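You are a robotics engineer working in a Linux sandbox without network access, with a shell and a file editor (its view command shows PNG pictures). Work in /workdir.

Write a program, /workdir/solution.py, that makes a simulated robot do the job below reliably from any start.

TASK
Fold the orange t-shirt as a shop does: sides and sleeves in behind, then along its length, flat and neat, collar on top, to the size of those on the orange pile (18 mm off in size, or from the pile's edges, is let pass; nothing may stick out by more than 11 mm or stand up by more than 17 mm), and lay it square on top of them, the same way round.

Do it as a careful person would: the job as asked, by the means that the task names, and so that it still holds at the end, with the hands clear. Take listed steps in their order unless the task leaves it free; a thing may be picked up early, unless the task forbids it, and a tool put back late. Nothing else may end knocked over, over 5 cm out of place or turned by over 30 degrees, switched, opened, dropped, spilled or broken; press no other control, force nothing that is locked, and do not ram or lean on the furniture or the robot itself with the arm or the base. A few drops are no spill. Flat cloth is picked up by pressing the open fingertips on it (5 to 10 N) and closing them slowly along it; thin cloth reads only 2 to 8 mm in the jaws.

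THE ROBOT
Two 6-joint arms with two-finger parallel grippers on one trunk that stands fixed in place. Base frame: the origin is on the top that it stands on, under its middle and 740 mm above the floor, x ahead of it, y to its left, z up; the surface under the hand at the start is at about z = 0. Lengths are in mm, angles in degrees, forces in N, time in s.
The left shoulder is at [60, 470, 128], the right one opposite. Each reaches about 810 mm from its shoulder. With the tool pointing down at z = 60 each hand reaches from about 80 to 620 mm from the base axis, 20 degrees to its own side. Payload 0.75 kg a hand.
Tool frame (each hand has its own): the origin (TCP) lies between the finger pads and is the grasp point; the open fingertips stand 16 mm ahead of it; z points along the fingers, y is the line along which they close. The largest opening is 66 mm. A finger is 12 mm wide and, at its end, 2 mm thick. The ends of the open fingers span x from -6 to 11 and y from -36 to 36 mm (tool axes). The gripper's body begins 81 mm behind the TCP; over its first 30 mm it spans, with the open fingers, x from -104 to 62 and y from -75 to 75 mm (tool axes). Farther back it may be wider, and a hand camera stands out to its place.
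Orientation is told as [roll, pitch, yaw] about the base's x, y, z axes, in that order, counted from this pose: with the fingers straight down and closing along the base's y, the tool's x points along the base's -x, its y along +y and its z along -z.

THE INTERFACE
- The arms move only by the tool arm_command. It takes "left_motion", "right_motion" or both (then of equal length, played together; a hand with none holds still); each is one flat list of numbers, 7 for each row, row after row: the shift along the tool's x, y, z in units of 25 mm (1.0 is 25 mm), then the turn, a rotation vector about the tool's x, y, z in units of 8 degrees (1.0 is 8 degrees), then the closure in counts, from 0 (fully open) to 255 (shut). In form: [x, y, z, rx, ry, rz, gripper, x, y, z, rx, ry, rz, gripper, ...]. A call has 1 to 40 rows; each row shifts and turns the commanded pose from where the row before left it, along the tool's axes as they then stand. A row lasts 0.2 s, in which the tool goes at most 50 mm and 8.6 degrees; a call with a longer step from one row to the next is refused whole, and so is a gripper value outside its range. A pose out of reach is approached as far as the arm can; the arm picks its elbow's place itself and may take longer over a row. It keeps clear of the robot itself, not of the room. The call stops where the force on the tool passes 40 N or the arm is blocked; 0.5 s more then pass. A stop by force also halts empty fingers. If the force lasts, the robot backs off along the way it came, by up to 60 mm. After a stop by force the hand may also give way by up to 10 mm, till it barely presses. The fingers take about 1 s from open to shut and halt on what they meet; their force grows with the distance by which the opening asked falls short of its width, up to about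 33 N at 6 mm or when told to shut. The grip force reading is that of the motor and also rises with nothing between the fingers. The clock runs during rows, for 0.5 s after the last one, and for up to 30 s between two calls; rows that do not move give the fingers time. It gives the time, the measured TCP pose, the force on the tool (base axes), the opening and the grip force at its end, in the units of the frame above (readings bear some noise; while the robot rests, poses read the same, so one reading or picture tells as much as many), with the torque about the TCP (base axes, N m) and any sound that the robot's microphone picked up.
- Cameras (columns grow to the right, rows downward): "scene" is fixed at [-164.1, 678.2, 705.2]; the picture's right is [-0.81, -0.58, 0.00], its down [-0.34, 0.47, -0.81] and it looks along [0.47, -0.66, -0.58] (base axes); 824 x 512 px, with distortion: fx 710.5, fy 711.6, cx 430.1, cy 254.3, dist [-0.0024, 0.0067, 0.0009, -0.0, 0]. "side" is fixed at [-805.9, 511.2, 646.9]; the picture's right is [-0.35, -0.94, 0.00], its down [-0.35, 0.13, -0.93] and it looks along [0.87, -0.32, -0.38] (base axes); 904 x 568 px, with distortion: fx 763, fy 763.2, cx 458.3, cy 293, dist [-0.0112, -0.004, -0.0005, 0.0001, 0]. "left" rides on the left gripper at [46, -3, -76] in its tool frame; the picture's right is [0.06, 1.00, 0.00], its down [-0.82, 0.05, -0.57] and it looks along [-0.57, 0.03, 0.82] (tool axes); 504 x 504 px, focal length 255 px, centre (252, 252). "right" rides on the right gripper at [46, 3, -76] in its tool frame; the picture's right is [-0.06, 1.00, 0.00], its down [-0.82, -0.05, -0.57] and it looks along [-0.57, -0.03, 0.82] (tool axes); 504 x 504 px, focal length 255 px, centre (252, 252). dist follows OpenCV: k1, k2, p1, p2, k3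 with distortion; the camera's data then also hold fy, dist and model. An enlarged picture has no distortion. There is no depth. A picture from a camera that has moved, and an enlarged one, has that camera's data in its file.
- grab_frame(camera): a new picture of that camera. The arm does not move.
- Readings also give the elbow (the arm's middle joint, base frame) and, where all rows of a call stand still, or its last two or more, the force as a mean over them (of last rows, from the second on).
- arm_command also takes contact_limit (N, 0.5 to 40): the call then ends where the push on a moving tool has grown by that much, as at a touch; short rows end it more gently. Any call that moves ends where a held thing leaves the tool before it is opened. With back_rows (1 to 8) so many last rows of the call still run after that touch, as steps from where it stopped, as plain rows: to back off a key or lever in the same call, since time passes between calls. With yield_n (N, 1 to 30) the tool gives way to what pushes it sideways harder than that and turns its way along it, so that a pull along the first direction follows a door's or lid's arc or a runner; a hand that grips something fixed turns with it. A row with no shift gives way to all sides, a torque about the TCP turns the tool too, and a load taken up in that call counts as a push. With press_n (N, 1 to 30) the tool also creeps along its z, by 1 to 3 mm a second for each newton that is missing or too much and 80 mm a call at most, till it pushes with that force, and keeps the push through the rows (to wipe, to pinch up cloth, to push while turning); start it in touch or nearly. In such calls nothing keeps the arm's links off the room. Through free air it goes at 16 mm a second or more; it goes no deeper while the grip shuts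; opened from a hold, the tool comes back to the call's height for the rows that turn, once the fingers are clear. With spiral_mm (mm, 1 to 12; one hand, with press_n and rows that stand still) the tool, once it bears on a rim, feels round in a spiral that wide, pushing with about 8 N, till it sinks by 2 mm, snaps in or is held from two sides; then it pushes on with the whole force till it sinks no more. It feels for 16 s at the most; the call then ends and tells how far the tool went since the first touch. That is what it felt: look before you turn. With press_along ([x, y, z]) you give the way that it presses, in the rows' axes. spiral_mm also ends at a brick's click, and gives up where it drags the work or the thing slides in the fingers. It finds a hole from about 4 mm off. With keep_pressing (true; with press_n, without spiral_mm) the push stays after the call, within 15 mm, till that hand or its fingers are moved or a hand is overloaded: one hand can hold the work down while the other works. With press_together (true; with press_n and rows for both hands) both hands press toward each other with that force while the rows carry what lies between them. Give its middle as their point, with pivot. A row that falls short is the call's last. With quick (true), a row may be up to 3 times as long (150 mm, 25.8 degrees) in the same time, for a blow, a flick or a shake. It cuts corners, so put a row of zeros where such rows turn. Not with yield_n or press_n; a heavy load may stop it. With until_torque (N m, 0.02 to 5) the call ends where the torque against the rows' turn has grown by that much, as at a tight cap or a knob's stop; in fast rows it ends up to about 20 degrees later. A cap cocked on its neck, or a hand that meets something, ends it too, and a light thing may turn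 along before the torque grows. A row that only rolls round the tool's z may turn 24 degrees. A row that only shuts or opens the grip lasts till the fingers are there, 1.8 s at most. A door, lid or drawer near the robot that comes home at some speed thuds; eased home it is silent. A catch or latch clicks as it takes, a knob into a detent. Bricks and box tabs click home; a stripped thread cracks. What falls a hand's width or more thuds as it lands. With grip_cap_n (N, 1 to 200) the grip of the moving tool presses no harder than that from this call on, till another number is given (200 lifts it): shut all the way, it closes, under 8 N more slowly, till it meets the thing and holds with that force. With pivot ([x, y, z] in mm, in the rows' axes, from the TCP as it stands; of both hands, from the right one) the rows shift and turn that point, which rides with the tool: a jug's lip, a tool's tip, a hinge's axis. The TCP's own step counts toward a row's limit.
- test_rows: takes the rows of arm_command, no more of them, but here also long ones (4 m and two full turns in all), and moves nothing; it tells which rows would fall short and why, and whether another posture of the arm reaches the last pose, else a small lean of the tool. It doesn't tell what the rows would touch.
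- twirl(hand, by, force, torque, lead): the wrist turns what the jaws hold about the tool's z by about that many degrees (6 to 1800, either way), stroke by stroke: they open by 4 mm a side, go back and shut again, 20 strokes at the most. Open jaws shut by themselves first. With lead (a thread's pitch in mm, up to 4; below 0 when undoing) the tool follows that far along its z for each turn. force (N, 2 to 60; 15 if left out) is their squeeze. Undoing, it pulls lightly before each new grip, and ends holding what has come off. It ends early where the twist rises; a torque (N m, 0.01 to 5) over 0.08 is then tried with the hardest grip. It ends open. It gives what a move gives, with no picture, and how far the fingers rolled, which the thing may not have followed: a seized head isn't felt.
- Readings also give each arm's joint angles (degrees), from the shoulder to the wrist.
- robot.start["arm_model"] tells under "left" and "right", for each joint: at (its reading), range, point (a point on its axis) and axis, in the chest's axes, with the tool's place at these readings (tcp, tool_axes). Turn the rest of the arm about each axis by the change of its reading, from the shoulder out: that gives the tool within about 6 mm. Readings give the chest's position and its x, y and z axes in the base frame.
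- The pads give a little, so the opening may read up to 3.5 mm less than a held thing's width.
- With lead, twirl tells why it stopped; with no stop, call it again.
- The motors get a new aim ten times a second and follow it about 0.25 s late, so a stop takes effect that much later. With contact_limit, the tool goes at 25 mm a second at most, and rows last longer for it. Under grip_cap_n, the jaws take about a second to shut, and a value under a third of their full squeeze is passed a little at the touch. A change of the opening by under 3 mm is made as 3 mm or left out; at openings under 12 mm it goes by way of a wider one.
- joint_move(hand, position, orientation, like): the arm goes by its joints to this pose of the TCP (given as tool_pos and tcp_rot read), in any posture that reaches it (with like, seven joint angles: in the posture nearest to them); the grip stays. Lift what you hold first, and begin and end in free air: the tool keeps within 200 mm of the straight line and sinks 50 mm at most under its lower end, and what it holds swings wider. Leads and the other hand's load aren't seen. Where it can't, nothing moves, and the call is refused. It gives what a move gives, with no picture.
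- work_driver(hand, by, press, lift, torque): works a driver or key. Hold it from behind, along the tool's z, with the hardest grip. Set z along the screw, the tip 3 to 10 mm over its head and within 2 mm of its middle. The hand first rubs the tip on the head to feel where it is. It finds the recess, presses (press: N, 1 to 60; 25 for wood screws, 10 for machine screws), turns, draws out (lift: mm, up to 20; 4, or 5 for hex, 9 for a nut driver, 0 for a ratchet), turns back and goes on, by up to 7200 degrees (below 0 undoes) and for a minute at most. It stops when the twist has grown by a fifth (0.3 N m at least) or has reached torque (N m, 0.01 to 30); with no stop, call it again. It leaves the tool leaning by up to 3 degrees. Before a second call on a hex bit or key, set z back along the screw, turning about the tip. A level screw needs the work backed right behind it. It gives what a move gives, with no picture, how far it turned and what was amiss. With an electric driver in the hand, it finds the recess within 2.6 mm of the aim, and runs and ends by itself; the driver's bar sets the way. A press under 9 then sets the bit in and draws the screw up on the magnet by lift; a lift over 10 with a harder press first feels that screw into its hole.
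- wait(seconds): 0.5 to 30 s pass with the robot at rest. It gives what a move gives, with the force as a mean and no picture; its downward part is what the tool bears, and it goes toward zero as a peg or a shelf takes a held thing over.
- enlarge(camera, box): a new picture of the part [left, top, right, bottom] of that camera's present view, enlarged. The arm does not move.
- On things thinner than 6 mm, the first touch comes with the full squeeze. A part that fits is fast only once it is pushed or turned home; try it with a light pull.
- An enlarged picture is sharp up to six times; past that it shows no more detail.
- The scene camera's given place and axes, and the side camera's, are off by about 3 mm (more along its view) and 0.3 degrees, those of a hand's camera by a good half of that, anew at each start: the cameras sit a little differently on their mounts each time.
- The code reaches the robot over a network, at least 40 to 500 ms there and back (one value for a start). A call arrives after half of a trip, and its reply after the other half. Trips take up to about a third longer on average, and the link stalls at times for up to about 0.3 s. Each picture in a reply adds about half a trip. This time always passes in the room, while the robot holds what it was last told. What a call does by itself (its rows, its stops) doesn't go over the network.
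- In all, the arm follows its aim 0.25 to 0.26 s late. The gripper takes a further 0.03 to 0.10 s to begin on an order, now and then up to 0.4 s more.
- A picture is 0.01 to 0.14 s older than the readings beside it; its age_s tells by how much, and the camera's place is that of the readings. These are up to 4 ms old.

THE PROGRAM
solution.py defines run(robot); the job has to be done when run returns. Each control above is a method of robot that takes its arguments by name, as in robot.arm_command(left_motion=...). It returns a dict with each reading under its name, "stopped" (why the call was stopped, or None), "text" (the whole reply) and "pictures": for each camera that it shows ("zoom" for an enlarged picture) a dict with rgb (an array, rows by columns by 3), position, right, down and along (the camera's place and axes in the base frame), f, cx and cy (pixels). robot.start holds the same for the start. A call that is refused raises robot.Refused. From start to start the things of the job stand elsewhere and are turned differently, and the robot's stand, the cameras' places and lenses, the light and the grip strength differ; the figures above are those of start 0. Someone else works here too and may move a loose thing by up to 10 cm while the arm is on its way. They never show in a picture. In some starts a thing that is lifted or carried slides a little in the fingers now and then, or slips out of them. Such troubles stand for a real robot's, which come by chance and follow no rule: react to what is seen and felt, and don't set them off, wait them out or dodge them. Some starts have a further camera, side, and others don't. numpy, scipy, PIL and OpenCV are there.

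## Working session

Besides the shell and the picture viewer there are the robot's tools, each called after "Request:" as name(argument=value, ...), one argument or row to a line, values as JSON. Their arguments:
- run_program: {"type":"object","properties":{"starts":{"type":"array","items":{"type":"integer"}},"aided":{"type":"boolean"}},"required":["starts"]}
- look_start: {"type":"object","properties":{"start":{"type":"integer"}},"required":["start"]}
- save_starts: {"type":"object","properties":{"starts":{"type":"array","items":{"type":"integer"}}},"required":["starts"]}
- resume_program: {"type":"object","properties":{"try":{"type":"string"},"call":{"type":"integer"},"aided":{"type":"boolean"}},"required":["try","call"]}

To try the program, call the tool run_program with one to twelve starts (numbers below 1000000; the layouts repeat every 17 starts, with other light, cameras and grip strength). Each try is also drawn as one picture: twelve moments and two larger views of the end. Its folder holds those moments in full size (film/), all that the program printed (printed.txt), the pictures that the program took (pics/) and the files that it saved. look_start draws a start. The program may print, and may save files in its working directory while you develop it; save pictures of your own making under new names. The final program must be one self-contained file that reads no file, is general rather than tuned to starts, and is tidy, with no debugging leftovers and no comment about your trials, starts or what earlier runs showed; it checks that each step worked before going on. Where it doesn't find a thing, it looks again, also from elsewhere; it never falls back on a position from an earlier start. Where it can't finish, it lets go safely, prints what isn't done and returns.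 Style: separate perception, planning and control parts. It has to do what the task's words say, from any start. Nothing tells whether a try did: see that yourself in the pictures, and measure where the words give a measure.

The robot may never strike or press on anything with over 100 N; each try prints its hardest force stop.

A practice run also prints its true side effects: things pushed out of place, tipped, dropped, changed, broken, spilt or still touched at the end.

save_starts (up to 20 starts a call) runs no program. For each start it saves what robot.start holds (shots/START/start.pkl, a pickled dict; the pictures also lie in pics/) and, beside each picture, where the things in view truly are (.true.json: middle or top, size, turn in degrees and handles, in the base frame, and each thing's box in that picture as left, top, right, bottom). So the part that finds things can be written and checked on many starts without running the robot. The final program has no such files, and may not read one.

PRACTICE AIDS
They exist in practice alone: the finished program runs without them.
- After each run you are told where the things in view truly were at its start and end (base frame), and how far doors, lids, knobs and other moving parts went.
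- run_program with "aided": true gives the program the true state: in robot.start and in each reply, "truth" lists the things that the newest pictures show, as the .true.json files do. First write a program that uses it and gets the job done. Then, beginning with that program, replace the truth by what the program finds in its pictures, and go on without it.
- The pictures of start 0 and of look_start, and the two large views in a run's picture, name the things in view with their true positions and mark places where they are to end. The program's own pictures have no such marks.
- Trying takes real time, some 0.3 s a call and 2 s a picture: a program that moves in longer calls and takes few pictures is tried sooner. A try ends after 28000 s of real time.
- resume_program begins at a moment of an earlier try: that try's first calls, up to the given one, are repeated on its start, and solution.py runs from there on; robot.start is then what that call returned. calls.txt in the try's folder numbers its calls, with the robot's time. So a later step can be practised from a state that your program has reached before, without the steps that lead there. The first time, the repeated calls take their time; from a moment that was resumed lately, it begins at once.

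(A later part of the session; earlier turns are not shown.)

View /tmp/a.png

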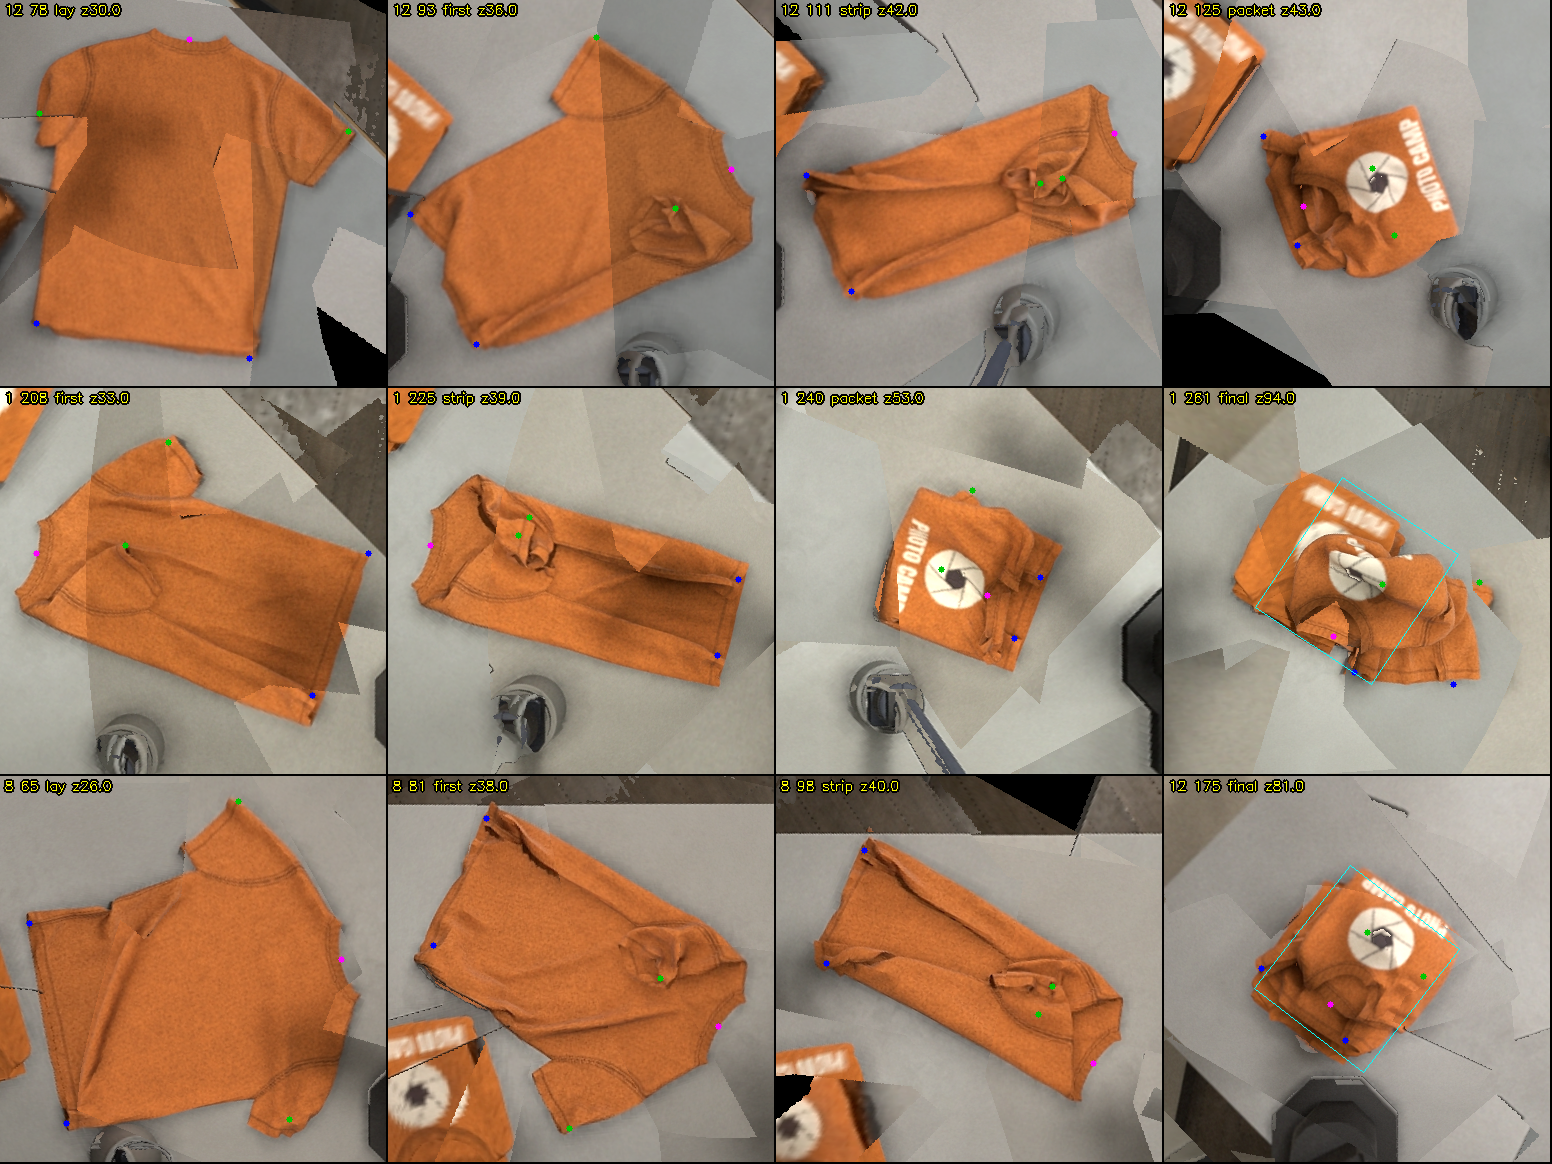

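```bash
cd /workdir; cat src/00_head.py src/10_geometry.py src/20_camera.py
```

```text
"""Spread a crumpled t-shirt, fold it as a shop does and lay it square on the pile.

Lengths are in mm and angles in degrees, in the robot's base frame; the table is z = 0.
The parts are: geometry, perception, planning, control, and the job that ties them together.
"""
import itertools
from dataclasses import dataclass, replace
from functools import cache

import cv2
import numpy as np
from scipy import ndimage
from scipy.interpolate import CubicHermiteSpline
from scipy.spatial import cKDTree
from scipy.spatial.transform import Rotation

HANDS = ("left", "right")
SIDE = {"left": 1.0, "right": -1.0}
OTHER = {"left": "right", "right": "left"}
UP = np.array([0.0, 0.0, 1.0])


class Trouble(Exception):
    """A step could not be done."""


# =============================================================================
# Geometry
# =============================================================================

SHOULDER = {"left": np.array([60.0, 470.0, 128.0]), "right": np.array([60.0, -470.0, 128.0])}
UPPER_ARM, FOREARM, HAND_LENGTH, ARM_KINK = 305.9, 300.0, 200.0, 11.31
JOINT_LOW = np.array([-74.0, -98.0, 24.0, -165.0, 8.0, -168.0])
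JOINT_HIGH = np.array([74.0, 66.0, 165.0, 165.0, 120.0, 168.0])
TIP = 16.0                                   # the fingertips stand this far ahead of the TCP
TOOL_DOWN = np.diag([-1.0, 1.0, -1.0])


def norm(v):
    return np.linalg.norm(v, axis=-1)


def unit(v):
    v = np.asarray(v, float)
    return v / np.maximum(norm(v), 1e-9)[..., None]


def heading(degrees):
    angle = np.radians(degrees)
    return np.stack([np.cos(angle), np.sin(angle)], -1)


def bearing(v):
    v = np.asarray(v, float)
    return np.degrees(np.arctan2(v[..., 1], v[..., 0]))


def wrap(degrees):
    return (degrees + 180.0) % 360.0 - 180.0


def left_of(v):
    return np.stack([-v[..., 1], v[..., 0]], -1)


def at_height(xy, z):
    xy = np.asarray(xy, float)
    return np.concatenate([xy[..., :2], np.broadcast_to(z, xy.shape[:-1])[..., None]], -1)


def turn(axis, degrees):
    """Rotation matrices about the x (0), y (1) or z (2) axis."""
    angle = np.radians(np.asarray(degrees, float))
    i, j = (axis + 1) % 3, (axis + 2) % 3
    matrix = np.zeros(angle.shape + (3, 3))
    matrix[..., axis, axis] = 1.0
    matrix[..., i, i] = matrix[..., j, j] = np.cos(angle)
    matrix[..., j, i] = np.sin(angle)
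    matrix[..., i, j] = -np.sin(angle)
    return matrix


def from_rotvec(degrees):
    return Rotation.from_rotvec(np.radians(degrees)).as_matrix()


def to_rotvec(matrix):
    return np.degrees(Rotation.from_matrix(matrix).as_rotvec())


def tool_axes(pointing, closing):
    """Tool axes (as columns) with the fingers along `pointing`, closing along `closing`."""
    z = unit(pointing)
    y = unit(closing - z * np.sum(z * closing, -1, keepdims=True))
    z = np.broadcast_to(z, y.shape)
    return np.stack([np.cross(y, z), y, z], -1)


def arm_points(hand, joints):
    """Elbow, wrist, TCP and tool axes for these joint angles."""
    q = np.moveaxis(np.asarray(joints, float), -1, 0)
    base = turn(2, q[0])
    elbow = SHOULDER[hand] + UPPER_ARM * (base @ turn(1, q[1] + ARM_KINK))[..., 2]
    forearm = base @ turn(1, q[1] + q[2])
    wrist = elbow + FOREARM * forearm[..., 2]
    axes = forearm @ turn(2, q[3]) @ turn(1, q[4]) @ turn(2, q[5])
    return elbow, wrist, wrist + HAND_LENGTH * axes[..., 2], axes


def forward(hand, joints):
    return arm_points(hand, joints)[2:]


def inverse(hand, tcp, axes):
    """Joint angles for a tool pose, elbow up; out of reach the elbow comes out straight."""
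    wrist = tcp - HAND_LENGTH * axes[..., 2] - SHOULDER[hand]
    reach = np.clip(norm(wrist), 20.0, UPPER_ARM + FOREARM)
    slope = np.degrees(np.arctan2(norm(wrist[..., :2]), wrist[..., 2]))

    def corner(near, far):
        cosine = (near ** 2 + reach ** 2 - far ** 2) / (2 * near * reach)
        return np.degrees(np.arccos(np.clip(cosine, -1, 1)))

    upper, lower = slope - corner(UPPER_ARM, FOREARM), slope + corner(FOREARM, UPPER_ARM)
    swing = bearing(wrist)
    m = np.swapaxes(turn(2, swing) @ turn(1, lower), -1, -2) @ axes
    return np.stack([swing, upper - ARM_KINK, lower - upper + ARM_KINK,
                     np.degrees(np.arctan2(m[..., 1, 2], m[..., 0, 2])),
                     np.degrees(np.arccos(np.clip(m[..., 2, 2], -1, 1))),
                     np.degrees(np.arctan2(m[..., 2, 1], -m[..., 2, 0]))], -1)


def nearest_joints(hand, tcp, axes):
    """Joint angles that come as near to a tool pose as the arm can."""
    wrist = tcp - HAND_LENGTH * axes[..., 2] - SHOULDER[hand]
    excess = np.maximum(norm(wrist) - (UPPER_ARM + FOREARM - 3.0), 0.0)
    return np.clip(inverse(hand, tcp - unit(wrist) * excess[..., None], axes), JOINT_LOW - 2.0, JOINT_HIGH + 2.0)


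def joint_slack(joints):
    """How far the tightest joint is from its end; negative where the pose can't be had."""
    return np.minimum(joints - JOINT_LOW, JOINT_HIGH - joints).min(-1)


def ease(share):
    share = np.clip(share, 0.0, 1.0)
    return share * share * (3 - 2 * share)


def depth_inside(polygon, points):
    """Signed distance of points from the sides of a convex, anticlockwise polygon."""
    inward = left_of(unit(np.roll(polygon, -1, 0) - polygon))
    return (np.asarray(points)[..., :2] @ inward.T - np.sum(polygon * inward, -1)).min(-1)


def resample(line, count):
    """Evenly spaced points along a polyline."""
    line = np.asarray(line, float)
    run = np.r_[0.0, np.cumsum(norm(np.diff(line, axis=0)))]
    stops = np.linspace(0.0, run[-1], count)
    return np.column_stack([np.interp(stops, run, column) for column in line.T])


def spots_around(points, margin, z=0.0, step=45.0):
    """A raster of spots that covers these places and a margin round them."""
    points = np.asarray(points, float).reshape(-1, np.shape(points)[-1])[:, :2]
    low, high = points.min(0) - margin, points.max(0) + margin
    spots = np.mgrid[low[0]:high[0] + step:step, low[1]:high[1] + step:step].reshape(2, -1).T
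    return at_height(spots[cKDTree(points).query(spots)[0] <= margin], z)


@dataclass
class Box:
    """A rectangle on the table; `ahead` is the unit vector along its length."""
    centre: np.ndarray
    ahead: np.ndarray
    length: float
    width: float

    def point(self, along, across):
        along, across = np.asarray(along, float), np.asarray(across, float)
        return self.centre + along[..., None] * self.ahead + across[..., None] * left_of(self.ahead)

    def axes(self):
        return np.array([self.ahead, left_of(self.ahead)])

    def local(self, points):
        return (np.asarray(points)[..., :2] - self.centre) @ self.axes().T

    def corners(self, margin=0.0):
        return self.point(np.array([1, -1, -1, 1]) * (self.length / 2 + margin),
                          np.array([1, 1, -1, -1]) * (self.width / 2 + margin))


# =============================================================================
# Perception: cameras
# =============================================================================

class Grid:
    """A top-down raster of the table: rows run along -x and columns along -y."""

    def __init__(self, low, high, step):
        self.step = float(step)
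        self.corner = np.array(high, float)
        self.shape = tuple(np.ceil((self.corner - low) / step).astype(int) + 1)

    def to_table(self, pixels):
        return self.corner - np.asarray(pixels, float)[..., ::-1] * self.step

    def to_pixels(self, points):
        return ((self.corner - np.asarray(points)[..., :2]) / self.step)[..., ::-1]

    def points(self):
        rows, columns = np.indices(self.shape)
        return self.to_table(np.stack([columns, rows], -1))

    def fill(self, polygon):
        mask = np.zeros(self.shape, np.uint8)
        cv2.fillPoly(mask, [np.round(self.to_pixels(polygon) * 16).astype(np.int32)], 1, shift=4)
        return mask > 0

    def sample(self, image, points):
        column, row = np.moveaxis(self.to_pixels(points), -1, 0)
        return ndimage.map_coordinates(image.astype(np.float32), [row, column], order=1, mode="nearest")

    def disc(self, radius):
        size = 2 * int(round(radius / self.step)) + 1
        return cv2.getStructuringElement(cv2.MORPH_ELLIPSE, (size, size))

    def morph(self, mask, operation, radius):
        return cv2.morphologyEx(mask.astype(np.uint8), operation, self.disc(radius)) > 0


def is_orange(rgb):
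    red, green, blue = np.moveaxis(cv2.GaussianBlur(rgb, (0, 0), 0.6).astype(np.float32), -1, 0)
    return (red > 1.42 * green) & (red > 2.0 * blue) & (red - blue > 24)


def is_dark(rgb):
    return (cv2.GaussianBlur(rgb, (0, 0), 0.8).max(-1) < 62) & ~is_orange(rgb)


class Calibration:
    """Corrections for the arms' joint readings and for each camera's mount."""
    JOINT_SPREAD = np.array([1.0, 0.6, 0.6, 2.5, 2.0, 2.5])
    HAND_MOUNT_SPREAD = np.array([1.5, 1.5, 1.5, 0.15, 0.15, 0.15])
    FIXED_MOUNT_SPREAD = np.array([3.0, 3.0, 3.0, 0.3, 0.3, 0.3])

    def __init__(self, start):
        self.cameras = list(HANDS) + [name for name in start["pictures"] if name not in HANDS]
        self.spread = np.array([self.JOINT_SPREAD] * 2 + [self.HAND_MOUNT_SPREAD] * 2
                               + [self.FIXED_MOUNT_SPREAD] * (len(self.cameras) - 2))
        self.values = np.zeros_like(self.spread)
        self.mounts = {}
        for hand in HANDS:
            tcp, axes = read_pose(start, hand)
            position, camera = told_pose(start["pictures"][hand])
            self.mounts[hand] = axes.T @ (position - tcp), axes.T @ camera

    def joint_offsets(self, hand):
        return self.values[HANDS.index(hand)]

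    def camera_on_tool(self, hand, tcp, axes):
        shift, mount = self.mounts[hand]
        return tcp + axes @ shift, axes @ mount

    def camera_pose(self, name, position, axes):
        """The true place and axes of a camera, from those that it tells."""
        if name in HANDS:
            shift, mount = self.mounts[name]
            tool = axes @ mount.T
            joints = inverse(name, position - tool @ shift, tool)
            position, axes = self.camera_on_tool(name, *forward(name, joints + self.joint_offsets(name)))
        error = self.values[2 + self.cameras.index(name)]
        return position + axes @ error[:3], axes @ from_rotvec(error[3:])


def read_pose(reading, hand):
    rotation = Rotation.from_euler("xyz", reading[hand + "_tcp_rot"], degrees=True).as_matrix()
    return np.array(reading[hand + "_tool_pos"], float), rotation @ TOOL_DOWN


def told_pose(picture):
    axes = np.column_stack([picture["right"], picture["down"], picture["along"]])
    return np.array(picture["position"], float), Rotation.from_matrix(axes).as_matrix()


class View:
    """One picture, with the camera that took it."""

    def __init__(self, name, picture, calibration):
        self.name = name
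        self.rgb = np.ascontiguousarray(picture["rgb"], np.uint8)
        self.focal = np.array([picture["f"], picture.get("fy", picture["f"])], float)
        self.middle = np.array([picture["cx"], picture["cy"]], float) - 0.5
        self.whole = self.rgb.shape[:2] == (504, 504) and self.focal[0] < 300
        self.told = told_pose(picture)
        if "dist" in picture:
            matrix = np.array([[self.focal[0], 0, self.middle[0]], [0, self.focal[1], self.middle[1]], [0, 0, 1]])
            self.rgb = cv2.undistort(self.rgb, matrix, np.array(picture["dist"], float))
        self.recalibrate(calibration)

    def recalibrate(self, calibration):
        self.position, self.axes = calibration.camera_pose(self.name, *self.told)

    def project(self, points):
        local = (points - self.position) @ self.axes
        pixels = local[..., :2] / np.maximum(local[..., 2:], 1e-3) * self.focal + self.middle
        return np.clip(pixels, -1e4, 1e4)

    def rays(self, pixels):
        flat = (np.asarray(pixels, float) - self.middle) / self.focal
        return unit(at_height(flat, 1.0) @ self.axes.T)

    def on_plane(self, pixels, z):
        rays = self.rays(pixels)
        return (self.position + rays * ((z - self.position[2]) / np.minimum(rays[..., 2:], -1e-3)))[..., :2]

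    def top_down(self, image, grid, z, outside=0):
        """An image of this view as it falls on the plane at height z."""
        pixels = self.project(at_height(grid.points(), z)).astype(np.float32)
        return cv2.remap(image, pixels, None, cv2.INTER_LINEAR, borderValue=outside)


def cloth_features(view, height=35.0):
    """SIFT features on the cloth in a top-down copy of the view: places, descriptors, camera rays."""
    spots = np.argwhere(is_orange(view.rgb))[::7, ::-1]
    places = view.on_plane(spots, height)
    places = places[norm(places - [250.0, 0.0]) < 750]
    if len(places) < 100:
        return None
    grid = Grid(places.min(0) - 30, places.max(0) + 30, 1.2)
    image = view.top_down(view.rgb, grid, height)
    mask = cv2.dilate(cv2.morphologyEx(is_orange(image).astype(np.uint8), cv2.MORPH_CLOSE,
                                       np.ones((51, 51), np.uint8)), grid.disc(3))
    mask[grid.morph(grid.morph(is_dark(image), cv2.MORPH_OPEN, 14), cv2.MORPH_DILATE, 12)] = 0
    grey = image[..., 0] // 2 + image[..., 1] // 2
    sift = cv2.SIFT_create(contrastThreshold=0.008, edgeThreshold=8)
    points = list({point.pt: point for point in sift.detect(grey, mask) if point.size >= 2.6}.values())
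    if len(points) < 10:
        return None
    for point in points:
        point.angle = 0.0
    points, descriptors = sift.compute(grey, points)
    places = grid.to_table([point.pt for point in points])
    descriptors = np.sqrt(descriptors / np.maximum(descriptors.sum(1, keepdims=True), 1e-6))
    return places, descriptors, unit(at_height(places, height) - view.position) @ view.axes


def match_features(first, second, most=40):
    """Index pairs of features that look alike and lie near each other."""
    likeness = first[1] @ second[1].T
    likeness[norm(first[0][:, None] - second[0]) > 110] = 0.0
    best = likeness.argmax(1)
    runner_up, winner = np.sqrt(np.maximum(2 - 2 * np.sort(likeness, 1)[:, -2:].T, 1e-9))
    good = (likeness.argmax(0)[best] == np.arange(len(best))) & (winner < 0.75 * runner_up) & (winner < 0.5)
    chosen = np.nonzero(good)[0]
    chosen = chosen[np.argsort((winner / runner_up)[chosen])[:most]]
    return (chosen, best[chosen]) if len(chosen) >= 6 else None


def calibrate(calibration, views):
    """Fit the corrections so that all views agree on the cloth; returns the share of matches that do."""
    features = [cloth_features(view) for view in views]
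    index, rays = [], []
    for i, j in itertools.combinations([k for k, found in enumerate(features) if found], 2):
        pair = match_features(features[i], features[j])
        if pair:
            index += [(i, j)] * len(pair[0])
            rays.append(np.stack([features[i][2][pair[0]], features[j][2][pair[1]]], 1))
    if len(index) < 60:
        return 0.0
    index, rays = np.array(index), np.concatenate(rays)

    def mismatch(values):
        calibration.values = values.reshape(-1, 6)
        poses = [calibration.camera_pose(view.name, *view.told) for view in views]
        origin, axes = (np.array(part)[index] for part in zip(*poses))
        ray = np.einsum("nkij,nkj->nki", axes, rays)
        slope = ray[..., :2] / ray[..., 2:]
        hit = origin[..., :2] + slope * (35.0 - origin[..., 2:])
        gap, parallax = hit[:, 0] - hit[:, 1], slope[:, 0] - slope[:, 1]
        rise = -np.sum(gap * parallax, 1) / (np.sum(parallax ** 2, 1) + 50.0 ** -2)
        return np.column_stack([gap + parallax * rise[:, None], rise / 50.0])

    values, spread = calibration.values.ravel().copy(), calibration.spread.ravel()
    for scale in (40, 25, 15, 8, 5, 3, 2, 2, 2):
        error = mismatch(values)
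        weight = np.repeat(0.35 / (1 + (norm(error) / scale) ** 2), 3)
        slopes = np.column_stack([(mismatch(values + step) - error).ravel() / 0.01
                                  for step in 0.01 * np.eye(len(values))]) * weight[:, None]
        values = values - np.linalg.solve(slopes.T @ slopes + np.diag(spread ** -2.0),
                                          slopes.T @ (error.ravel() * weight) + values / spread ** 2)
    agreement = np.mean(norm(mismatch(values)) < 3.0)
    for view in views:
        view.recalibrate(calibration)
    return agreement
```

```bash
cd /workdir; cat src/30_map.py src/35_pile.py src/40_shirt.py src/45_folded.py
```

```text
# =============================================================================
# Perception: the cloth from above
# =============================================================================

TABLE_GRID = Grid((-250.0, -700.0), (850.0, 700.0), 2.0)
# The part of a hand camera's picture that the open fingers leave free.
CLEAR_OF_FINGERS = np.array([(2, 2), (501, 2), (501, 218), (337, 184), (324, 228), (398, 450), (398, 501),
                             (96, 501), (96, 450), (181, 222), (174, 189), (2, 228)], np.int32)
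HAND_WINDOW = cv2.fillPoly(np.zeros((504, 504), np.uint8), [CLEAR_OF_FINGERS], 1)


class TopView:
    """Several views merged on a horizontal plane: where there is cloth, and what it looks like."""

    def __init__(self, views, grid=TABLE_GRID, z=3.0, pile=None):
        self.grid, self.views = grid, views
        points = at_height(grid.points(), z)
        self.rgb = np.zeros(grid.shape + (3,), np.uint8)
        self.detail, cloth, bare = np.zeros((3,) + grid.shape, np.float32)
        self.seen = np.zeros(grid.shape, bool)
        for view in views:
            orange, usable = is_orange(view.rgb), usable_pixels(view, pile)
            pixels = view.project(points).astype(np.float32)
            layers = np.dstack([orange & usable, ~orange & ~is_dark(view.rgb) & usable, usable]).astype(np.float32)
            is_cloth, is_bare, is_seen = np.moveaxis(cv2.remap(layers, pixels, None, cv2.INTER_LINEAR), -1, 0)
            sight = view.position - points
            detail = view.focal[0] * sight[..., 2] ** 2 / norm(sight) ** 3 * (is_seen > 0.5)
            detail *= np.where(is_cloth + is_bare > 0.5, 1.0, 0.3)
            cloth += is_cloth * detail ** 2
            bare += is_bare * detail ** 2
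            better = detail > self.detail
            self.rgb[better] = cv2.remap(view.rgb, pixels, None, cv2.INTER_LINEAR)[better]
            self.detail[better] = detail[better]
        self.seen = self.detail > 0
        self.orange = cloth > 1.5 * bare
        self.cloth = ndimage.binary_fill_holes(grid.morph(self.orange, cv2.MORPH_CLOSE, 3))
        self.mask = largest_patch(self.cloth)

    def unseen_rim(self, pile):
        """The places next to the cloth that no view shows, but for those that the pile hides."""
        places = self.grid.points()[self.grid.morph(self.mask, cv2.MORPH_DILATE, 8) & ~self.seen & ~self.mask]
        return places[(depth_inside(pile.corners(45.0), places) < 0) & (norm(places) > 70.0)]


def usable_pixels(view, pile):
    """The pixels of a view that neither the fingers nor the pile fill."""
    usable = HAND_WINDOW.copy() if view.name in HANDS and view.whole else np.ones(view.rgb.shape[:2], np.uint8)
    if pile is not None:
        solid = np.concatenate([at_height(pile.corners(14), z) for z in (0.0, 44.0)])
        if ((solid - view.position) @ view.axes[:, 2] > 20).all():
            cv2.fillConvexPoly(usable, cv2.convexHull(view.project(solid).astype(np.int32)), 0)
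    return usable > 0


def largest_patch(mask):
    labels, count = ndimage.label(mask)
    return labels == 1 + np.bincount(labels.ravel())[1:].argmax() if count else mask



def find_table(views):
    """The table top as a convex, anticlockwise polygon: what has the colour of the ground before the robot."""
    grid = Grid((-350.0, -850.0), (1000.0, 850.0), 6.0)
    x, y = np.moveaxis(grid.points(), -1, 0)
    before_robot = (x > 80) & (x < 450) & (np.abs(y) < 350)
    votes, seen = np.zeros(grid.shape), np.zeros(grid.shape)
    for view in views:
        rgb = view.top_down(cv2.GaussianBlur(view.rgb, (0, 0), 1.2), grid, 0.0)
        free = HAND_WINDOW & ~cv2.dilate(is_orange(view.rgb).astype(np.uint8), np.ones((7, 7), np.uint8))
        free = view.top_down(free * 255, grid, 0.0) > 250
        sample = free & before_robot & ~is_dark(rgb)
        if sample.sum() > 500:
            shade = np.log(rgb + 4.0).mean(-1)
            tint = np.log(rgb + 4.0) - shade[..., None]
            votes += free & (norm(tint - np.median(tint[sample], 0)) < 0.045) & (np.abs(shade - np.median(shade[sample])) < 0.55)
            seen += free
    top = largest_patch(grid.morph(votes > 0.55 * seen, cv2.MORPH_OPEN, 20))
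    hull = cv2.convexHull(grid.points()[top].astype(np.float32))
    return cv2.approxPolyDP(hull, 10.0, True)[:, 0].astype(float)


# =============================================================================
# Perception: the print and the pile
# =============================================================================

DISC_RADIUS = 47.0                           # the print: a pale disc with a dark eye ...
TEXT_BELOW_DISC, TEXT_SIZE = 80.0, (26.0, 150.0)   # ... and a line of text on the side away from the collar


def find_disc(rgb, grid):
    """Where a top-down picture shows the printed disc most clearly: its middle and a score up to 1."""
    orange, value = is_orange(rgb), rgb.max(-1).astype(np.float32)
    if not orange.any():
        return None, 0.0
    pale = ~orange & (value > 0.8 * np.median(value[orange]))
    reach = int((DISC_RADIUS + 18) / grid.step)
    radius = norm(np.stack(np.mgrid[-reach:reach + 1, -reach:reach + 1], -1)) * grid.step

    def share(mask, inner, outer):
        ring = ((radius >= inner) & (radius < outer)).astype(np.float32)
        return cv2.filter2D(mask.astype(np.float32), -1, ring / ring.sum(), borderType=cv2.BORDER_CONSTANT)

    score = (share(pale, 20, DISC_RADIUS) * share(orange, DISC_RADIUS, DISC_RADIUS + 16)
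             * (0.3 + 0.7 * share(~pale, 0, 12)))
    best = np.unravel_index(score.argmax(), grid.shape)
    return grid.to_table(best[::-1]), float(score[best])


def print_direction(rgb, grid, disc):
    """The unit vector from the text to the disc, which points at the collar, and how clear the text is."""
    orange = is_orange(rgb)
    pale = (~orange & (rgb.max(-1) > 0.8 * np.median(rgb.max(-1)[orange]))).astype(np.float32)
    angles = np.arange(0.0, 360.0, 1.0)
    ahead = heading(angles)[:, None, None]

    def band(mask, first, last):
        down = np.arange(first, last + 1, 3.0)[:, None, None]
        across = np.linspace(-0.5, 0.5, 40)[:, None] * TEXT_SIZE[1]
        return grid.sample(mask, disc - down * ahead + across * left_of(ahead)).mean((1, 2))

    near, far = TEXT_BELOW_DISC - TEXT_SIZE[0] / 2, TEXT_BELOW_DISC + TEXT_SIZE[0] / 2
    score = band(pale, near, far) * band(orange, near - 14, near - 2) * (0.5 + 0.5 * band(orange, far + 2, far + 8))
    score = ndimage.gaussian_filter1d(score, 2.0, mode="wrap")
    return heading(angles[score.argmax()]), float(score.max())


@dataclass
class Pile(Box):
    """The top shirt of the pile; `ahead` points at its collar."""
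    height: float = 0.0


def measure_pile(views, near, height=40.0):
    """The folded shirt that lies uppermost near a place, from its print and its outline; None if it isn't seen."""
    grid = Grid(near - 230.0, near + 230.0, 1.5)
    sightings = []
    for view in views:
        disc, score = find_disc(view.top_down(view.rgb, grid, height), grid)
        if score > 0.55:
            sight = at_height(disc, height) - view.position
            sightings.append((view, unit(sight), view.focal[0] * sight[2] ** 2 / norm(sight) ** 3))
    if not sightings:
        return None
    seen, rays, weights = (list(part) for part in zip(*sightings))
    rays, weights, origins = np.array(rays), np.array(weights) ** 2, np.array([view.position for view in seen])
    across_ray = np.eye(3) - rays[:, :, None] * rays[:, None]
    trust = weights / weights.max()
    for _ in range(6):
        prior = np.diag([0.0, 0.0, 0.01])
        middle = np.linalg.solve(np.einsum("n,nij->ij", trust, across_ray) + prior,
                                 np.einsum("n,nij,nj->i", trust, across_ray, origins) + prior[2] * height)
        miss = norm(np.einsum("nij,nj->ni", across_ray, middle - origins))
        trust = weights / weights.max() / (1 + (miss / 3.0) ** 2)
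    best = [seen[k] for k in np.argsort(-trust)[:5]]
    directions = [print_direction(view.top_down(view.rgb, grid, middle[2]), grid, middle[:2]) for view in best]
    ahead = unit(sum(direction * score ** 2 for direction, score in directions))
    pile = Pile(middle[:2], ahead, 0.0, 0.0, middle[2])
    slants = np.array([edge_lines(view, pile)[1:, 1] for view in best])
    if np.isfinite(slants).any():
        pile.ahead = heading(bearing(ahead) + 0.6 * np.nanmedian(slants))
    reaches = np.fmin.reduce([edge_lines(view, pile)[:, 0] for view in best])
    if np.isnan(reaches).any():
        reaches = np.fmin.reduce([edge_lines(view, pile)[:, 0] for view in seen])
    if np.isnan(reaches).any():
        return None
    pile.centre = pile.point((reaches[0] - reaches[1]) / 2, (reaches[2] - reaches[3]) / 2)
    pile.length, pile.width = reaches.reshape(2, 2).sum(1)
    return pile


def edge_lines(view, pile):
    """The cloth's edges ahead of, behind, left and right of the pile's middle: how far out, and how slanted."""
    grid = Grid(pile.centre - 200.0, pile.centre + 200.0, 1.0)
    rgb = view.top_down(view.rgb, grid, pile.height - 10.0)
    orange = is_orange(rgb)
    bare = ~orange & (rgb.max(-1) > 42) & (view.top_down(usable_pixels(view, None) * np.uint8(255), grid, pile.height - 10.0) > 250)
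    out, aside = np.arange(175.0, 80.0, -1.0), np.linspace(-75.0, 75.0, 31)
    lines = np.full((4, 2), np.nan)
    for line, way in zip(lines, (pile.ahead, -pile.ahead, left_of(pile.ahead), -left_of(pile.ahead))):
        spots = pile.centre + out[:, None, None] * way + aside[:, None] * left_of(way)
        edge = (grid.sample(orange, spots) > 0.5).argmax(0)
        clear = (edge > 5) & (grid.sample(bare, spots)[edge - 5, np.arange(len(aside))] > 0.5)
        if clear.sum() > 15:
            line[:] = np.percentile(out[edge[clear]], 90), -np.degrees(np.polyfit(aside[clear], out[edge[clear]], 1)[0])
    return lines


def find_pile_and_shirt(views):
    """The middle of the pile (the squarest patch of cloth with the print on it) and the places that the rest covers."""
    grid = Grid((-250.0, -750.0), (900.0, 750.0), 3.0)
    top = TopView(views, grid, 25.0)
    labels, count = ndimage.label(grid.morph(top.cloth, cv2.MORPH_OPEN, 9))
    patches = [labels == label for label in range(1, count + 1) if np.sum(labels == label) * grid.step ** 2 > 8000]

    def pile_likeness(patch):
        _, sides, _ = cv2.minAreaRect(np.argwhere(patch).astype(np.float32))
        near = grid.morph(patch, cv2.MORPH_DILATE, 20)
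        return patch.sum() / np.prod(sides) + find_disc(top.rgb * near[..., None], grid)[1]

    if len(patches) < 2:
        return None
    patches.sort(key=pile_likeness)
    return grid.points()[patches[-1]].mean(0), grid.points()[max(patches[:-1], key=np.sum)]


# =============================================================================
# Perception: the shirt's shape
# =============================================================================

# One half of the flat shirt, as (along, across) from its middle; `along` runs towards the collar.
HEM_CORNER, ARMPIT, CUFF = np.array([-242.0, 168.0]), np.array([34.0, 168.0]), np.array([24.0, 207.0])
SLEEVE_TIP, SHOULDER_END, NECK_POINT = np.array([116.0, 265.0]), np.array([194.0, 149.0]), np.array([242.0, 56.0])
HALF_PATTERN = np.array([HEM_CORNER, ARMPIT, CUFF, SLEEVE_TIP, SHOULDER_END, NECK_POINT, (231.0, 32.0), (227.0, 10.0)])
DISC_ALONG = 115.0
SHIRT_LENGTH = NECK_POINT[0] - HEM_CORNER[0]


def both_halves(half):
    """A closed, anticlockwise polygon from its left half, given from the hem up."""
    return np.vstack([half * [1, -1], half[::-1]])


def mirrored(point, side):
    return np.asarray(point) * [1, side]


class Outline:
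    """Evenly spaced points round an anticlockwise polygon, with their outward normals."""
    STEP = 4.0

    def __init__(self, polygon):
        ring = np.vstack([polygon, polygon[:1]])
        self.points = resample(ring, max(int(norm(np.diff(ring, axis=0)).sum() / self.STEP), 12))[:-1]
        self.normals = -left_of(unit(np.roll(self.points, -2, 0) - np.roll(self.points, 2, 0)))

    @classmethod
    def of(cls, top, mask=None):
        """The outline of the cloth in a top view; `real` tells where its edge was seen."""
        mask = top.mask if mask is None else mask
        contour = max(cv2.findContours(mask.astype(np.uint8), cv2.RETR_EXTERNAL, cv2.CHAIN_APPROX_NONE)[0], key=len)
        polygon = ndimage.gaussian_filter1d(top.grid.to_table(contour[:, 0]), 1.0, axis=0, mode="wrap")
        outline = cls(polygon if cv2.contourArea(polygon.astype(np.float32), True) > 0 else polygon[::-1])
        outline.points += outline.normals * top.grid.step / 2
        outline.real = top.grid.sample(top.seen, outline.points + 7 * outline.normals) > 0.5
        return outline

    def sharpness(self, reach=24.0):
        """By how many degrees the outline turns round each point, and the direction in which that corner points."""
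        steps = int(reach / self.STEP)
        before = unit(self.points - np.roll(self.points, steps, 0))
        after = unit(np.roll(self.points, -steps, 0) - self.points)
        return wrap(bearing(after) - bearing(before)), -left_of(unit(before + after))


PATTERN_POLYGON = both_halves(HALF_PATTERN)
PATTERN = Outline(PATTERN_POLYGON)
_along, _across = PATTERN.points.T
PARTS = {"whole": np.ones(len(_along), bool), "collar": _along > SHOULDER_END[0], "hem": _along < HEM_CORNER[0] + 90}
for _side in (1, -1):
    PARTS["sleeve", _side] = (_side * _across > HEM_CORNER[1] + 8)
    PARTS["side", _side] = (np.abs(_side * _across - HEM_CORNER[1]) < 1) & (_along < ARMPIT[0])
    PARTS["half", _side] = _side * _across > -NECK_POINT[1] - 5


class PatternMatcher:
    """Lays the pattern of the flat shirt, or a part of it, on an outline."""

    def __init__(self, top):
        self.top = top
        self.outline = Outline.of(top)
        self.points, self.normals = self.outline.points[self.outline.real], self.outline.normals[self.outline.real]
        self.tree = cKDTree(np.hstack([self.points, 22.0 * self.normals]))

    def nearest(self, frame, part):
        """For the pattern's points: their places, the outline's like points, and how far off these are."""
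        places, normals = frame.point(*PATTERN.points[part].T), PATTERN.normals[part] @ frame.axes()
        distance, index = self.tree.query(np.hstack([places, 22.0 * normals]))
        return places, index, distance

    def support(self, frame, part, tolerance=9.0):
        """The share of a part of the pattern that the outline follows."""
        return np.mean(self.nearest(frame, PARTS[part])[2] < tolerance)

    def refine(self, frame, part):
        for scale in (14, 10, 8, 6, 5, 5):
            places, index, distance = self.nearest(frame, PARTS[part])
            weight = 1 / (1 + (distance / scale) ** 2)
            normals, lever = self.normals[index], left_of(places - frame.centre) / 200.0
            slopes = np.column_stack([normals, np.sum(normals * lever, 1)]) * weight[:, None]
            misses = np.sum((self.points[index] - places) * normals, 1) * weight
            step = np.linalg.solve(slopes.T @ slopes + 0.05 * np.eye(3), slopes.T @ misses)
            frame = shirt_frame(frame.centre + step[:2], bearing(frame.ahead) + np.degrees(step[2] / 200.0))
        return frame

    def guesses(self, part, count=10):
        """Places of the pattern that many pairs of like edges vote for."""
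        model, facing = PATTERN.points[PARTS[part]][::2], bearing(PATTERN.normals[PARTS[part]][::2])
        middle = model.mean(0)
        grid = Grid(self.points.min(0) - 300, self.points.max(0) + 300, 8.0)
        peaks = []
        for angle in np.arange(0.0, 360.0, 4.0):
            axes = shirt_frame(np.zeros(2), angle).axes()
            seen, known = np.nonzero(np.abs(wrap(bearing(self.normals)[:, None] - facing - angle)) < 14)
            column, row = np.round(grid.to_pixels(self.points[seen] - (model[known] - middle) @ axes)).astype(int).T
            keep = (np.minimum(row, column) >= 0) & (row < grid.shape[0]) & (column < grid.shape[1])
            votes = np.bincount(row[keep] * grid.shape[1] + column[keep], minlength=np.prod(grid.shape))
            votes = cv2.GaussianBlur(votes.reshape(grid.shape).astype(np.float32), (0, 0), 0.9)
            best = np.unravel_index(votes.argmax(), grid.shape)
            peaks.append((votes[best], shirt_frame(grid.to_table(best[::-1]) - middle @ axes, angle)))
        chosen = []
        for _, frame in sorted(peaks, key=lambda peak: -peak[0]):
            if all(frame.ahead @ other.ahead < 0.985 for other in chosen):
                chosen.append(frame)
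        return chosen[:count]

    def fit(self, part):
        """The place of the shirt that suits a part of its pattern best, and the share of that part that is borne out."""
        frames = [self.refine(frame, part) for frame in self.guesses(part)]
        best = max(frames, key=lambda frame: self.support(frame, part) + 0.5 * self.support(frame, "whole"))
        return best, self.support(best, part)

    def edge_near(self, frame, point):
        """A point of the pattern on the table, shifted as the outline round it is."""
        around = norm(PATTERN.points - point) < 55
        places, index, distance = self.nearest(frame, around)
        weight = 1 / (1 + (distance / 12.0) ** 2)
        slopes = self.normals[index] * weight[:, None]
        misses = np.sum((self.points[index] - places) * self.normals[index], 1) * weight
        return frame.point(*point) + np.linalg.solve(slopes.T @ slopes + 0.3 * np.eye(2), slopes.T @ misses)

    def corner(self, frame, point, outward, reach=75.0):
        """Where a corner of the pattern is on the outline, and whether it lies flat there; None if it is missing."""
        place = self.edge_near(frame, point)
        shifted = shirt_frame(frame.centre + place - frame.point(*point), bearing(frame.ahead))
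        around = norm(PATTERN.points - point) < 40
        if norm(place - frame.point(*point)) < 32 and np.mean(self.nearest(shifted, around)[2] < 12) > 0.8:
            return place, True
        offsets = frame.local(self.points) - point
        near = norm(offsets) < reach
        if not near.any():
            return None, False
        return self.points[near][(offsets[near] @ unit(outward) - 0.3 * norm(offsets[near])).argmax()], False

    def face_up(self, frame):
        """Whether the print shows where it would on a shirt that lies so with its front up."""
        top = self.top
        printed = top.grid.morph(top.mask, cv2.MORPH_ERODE, 5) & ~top.orange
        offset = frame.local(top.grid.points()[printed]) - [DISC_ALONG, 0.0]
        on_disc = norm(offset) < DISC_RADIUS + 15
        on_text = (np.abs(offset + [TEXT_BELOW_DISC, 0.0]) < np.array(TEXT_SIZE) / 2 + 12).all(1)
        in_place = np.sum(on_disc | on_text)
        return in_place * top.grid.step ** 2 > 500 and in_place > 0.7 * len(offset)


def shirt_frame(centre, angle):
    return Box(centre, heading(angle), SHIRT_LENGTH, 2 * HEM_CORNER[1])


def fit_box(outline, guess):
    """The rectangle that the outline's four sides make, starting from a rough one."""
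    points, normals = outline.points[outline.real], outline.normals[outline.real]
    box = guess
    for _ in range(4):
        local, facing = box.local(points), normals @ box.axes().T
        half, reaches, slants, weights = np.array([box.length, box.width]) / 2, [], [], []
        for axis, sign in itertools.product((0, 1), (1, -1)):
            on_side = (sign * facing[:, axis] > 0.75) & (np.abs(local[:, 1 - axis]) < 0.8 * half[1 - axis])
            if on_side.sum() < 12:
                reaches.append(half[axis])
                continue
            out, aside = sign * local[on_side, axis], local[on_side, 1 - axis]
            reaches.append(np.percentile(out, 70))
            slants.append(np.degrees(np.polyfit(aside, out, 1)[0]) * sign * (1 if axis else -1))
            weights.append(np.ptp(aside) ** 3 * (0.3 if (axis, sign) == (0, 1) else 1.0))
        front, back, left, right = reaches
        angle = bearing(box.ahead) + (np.average(slants, weights=weights) if slants else 0.0)
        box = Box(box.point((front - back) / 2, (left - right) / 2), heading(angle), front + back, left + right)
    return box


def fingers_fit(top, wanted, closing, opening, reach=45.0):
    """The place nearest to the wanted one where both open fingertips come down on the cloth."""
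    depth = ndimage.distance_transform_edt(top.mask) * top.grid.step - top.grid.step / 2
    offsets = np.mgrid[-reach:reach + 1:1.5, -reach:reach + 1:1.5].reshape(2, -1).T
    along = heading(closing)
    ends = np.array([way * opening / 2 * along + aside * left_of(along) for way in (1, -1) for aside in (-5.0, 5.0)])
    inside = top.grid.sample(depth, wanted + offsets[:, None] + ends).min(1)
    return at_height(wanted + offsets[(norm(offsets) + 12.0 * np.maximum(2.5 - inside, 0)).argmin()], 0.0)


def recognise(matcher):
    """The frame in which the shirt lies and the parts that lie flat in it; no parts if it is a heap."""
    needs = {"collar": (9.0, 0.85), "hem": (16.0, 0.85), ("half", 1): (13.0, 0.68), ("half", -1): (13.0, 0.68)}
    best = -1.0, None, set()
    for part in ("whole", *needs):
        frame = matcher.fit(part)[0]
        parts = {name for name, (tolerance, share) in needs.items() if matcher.support(frame, name, tolerance) > share}
        inside = np.mean(depth_inside(frame.corners(110.0), matcher.points) > 0)
        score = matcher.support(frame, "whole", 13.0) + bool(parts)
        if score > best[0] and inside > 0.97:
            best = score, frame, parts
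    return best[1:]


# =============================================================================
# Perception: the shirt while it is being folded
# =============================================================================

def fit_line(along, across):
    """Offset and slope of the line that most points follow, and each point's distance from it."""
    weight = np.ones(len(along))
    for _ in range(5):
        slope, offset = np.polyfit(along, across, 1, w=weight)
        misses = across - offset - slope * along
        weight = 1 / np.sqrt(1 + (misses / 3.0) ** 2)
    return offset, slope, misses


def measure_first_fold(matcher, expected, side, width):
    """For a shirt with one side folded in: its frame, and the strip of this width that begins at the fold; else None."""
    part = ("half", -side)
    frame = max(matcher.refine(expected, part), matcher.fit(part)[0], key=lambda frame: matcher.support(frame, part, 13.0))
    along, across = (frame.local(matcher.points) * [1, side]).T
    on_fold = (side * matcher.normals @ left_of(frame.ahead) > 0.7) & (along > -225) & (along < 200) & (across > 50)
    trace("first fold", 100 * matcher.support(frame, part, 13.0), on_fold.sum())
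    if matcher.support(frame, part, 13.0) < 0.7 or on_fold.sum() < 70 or matcher.face_up(frame):
        return None
    offset, slope, misses = fit_line(along[on_fold], across[on_fold])
    trace("first fold line", offset, np.degrees(slope), misses.min(), misses.max())
    if abs(offset - width / 2) > 22 or abs(slope) > 0.08 or np.percentile(np.abs(misses), 95) > 12:
        return None
    angle = bearing(frame.ahead) + side * np.degrees(np.arctan(slope))
    return frame, Box(frame.point(0.0, side * (offset - width / 2)), heading(angle), SHIRT_LENGTH, width)


def rectangle_misfit(outline, box):
    """How far the outline sticks out of a box, and how far it falls short of the box's sides away from the corners."""
    local = np.abs(box.local(outline.points[outline.real])) - [box.length / 2, box.width / 2]
    return local.max(), -local.max(1)[local.min(1) < -45].min()


def strip_ends(outline, strip):
    """How far along the strip the hem and the neck points lie, on its left and on its right."""
    along, across = strip.local(outline.points[outline.real]).T
    halves = [(side * across > 20) & (side * across < 88) for side in (1, -1)]
    return (np.array([np.median(along[half & (along < 0)]) for half in halves]),
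            np.array([np.percentile(along[half & (along > 0)], 85) for half in halves]))
```

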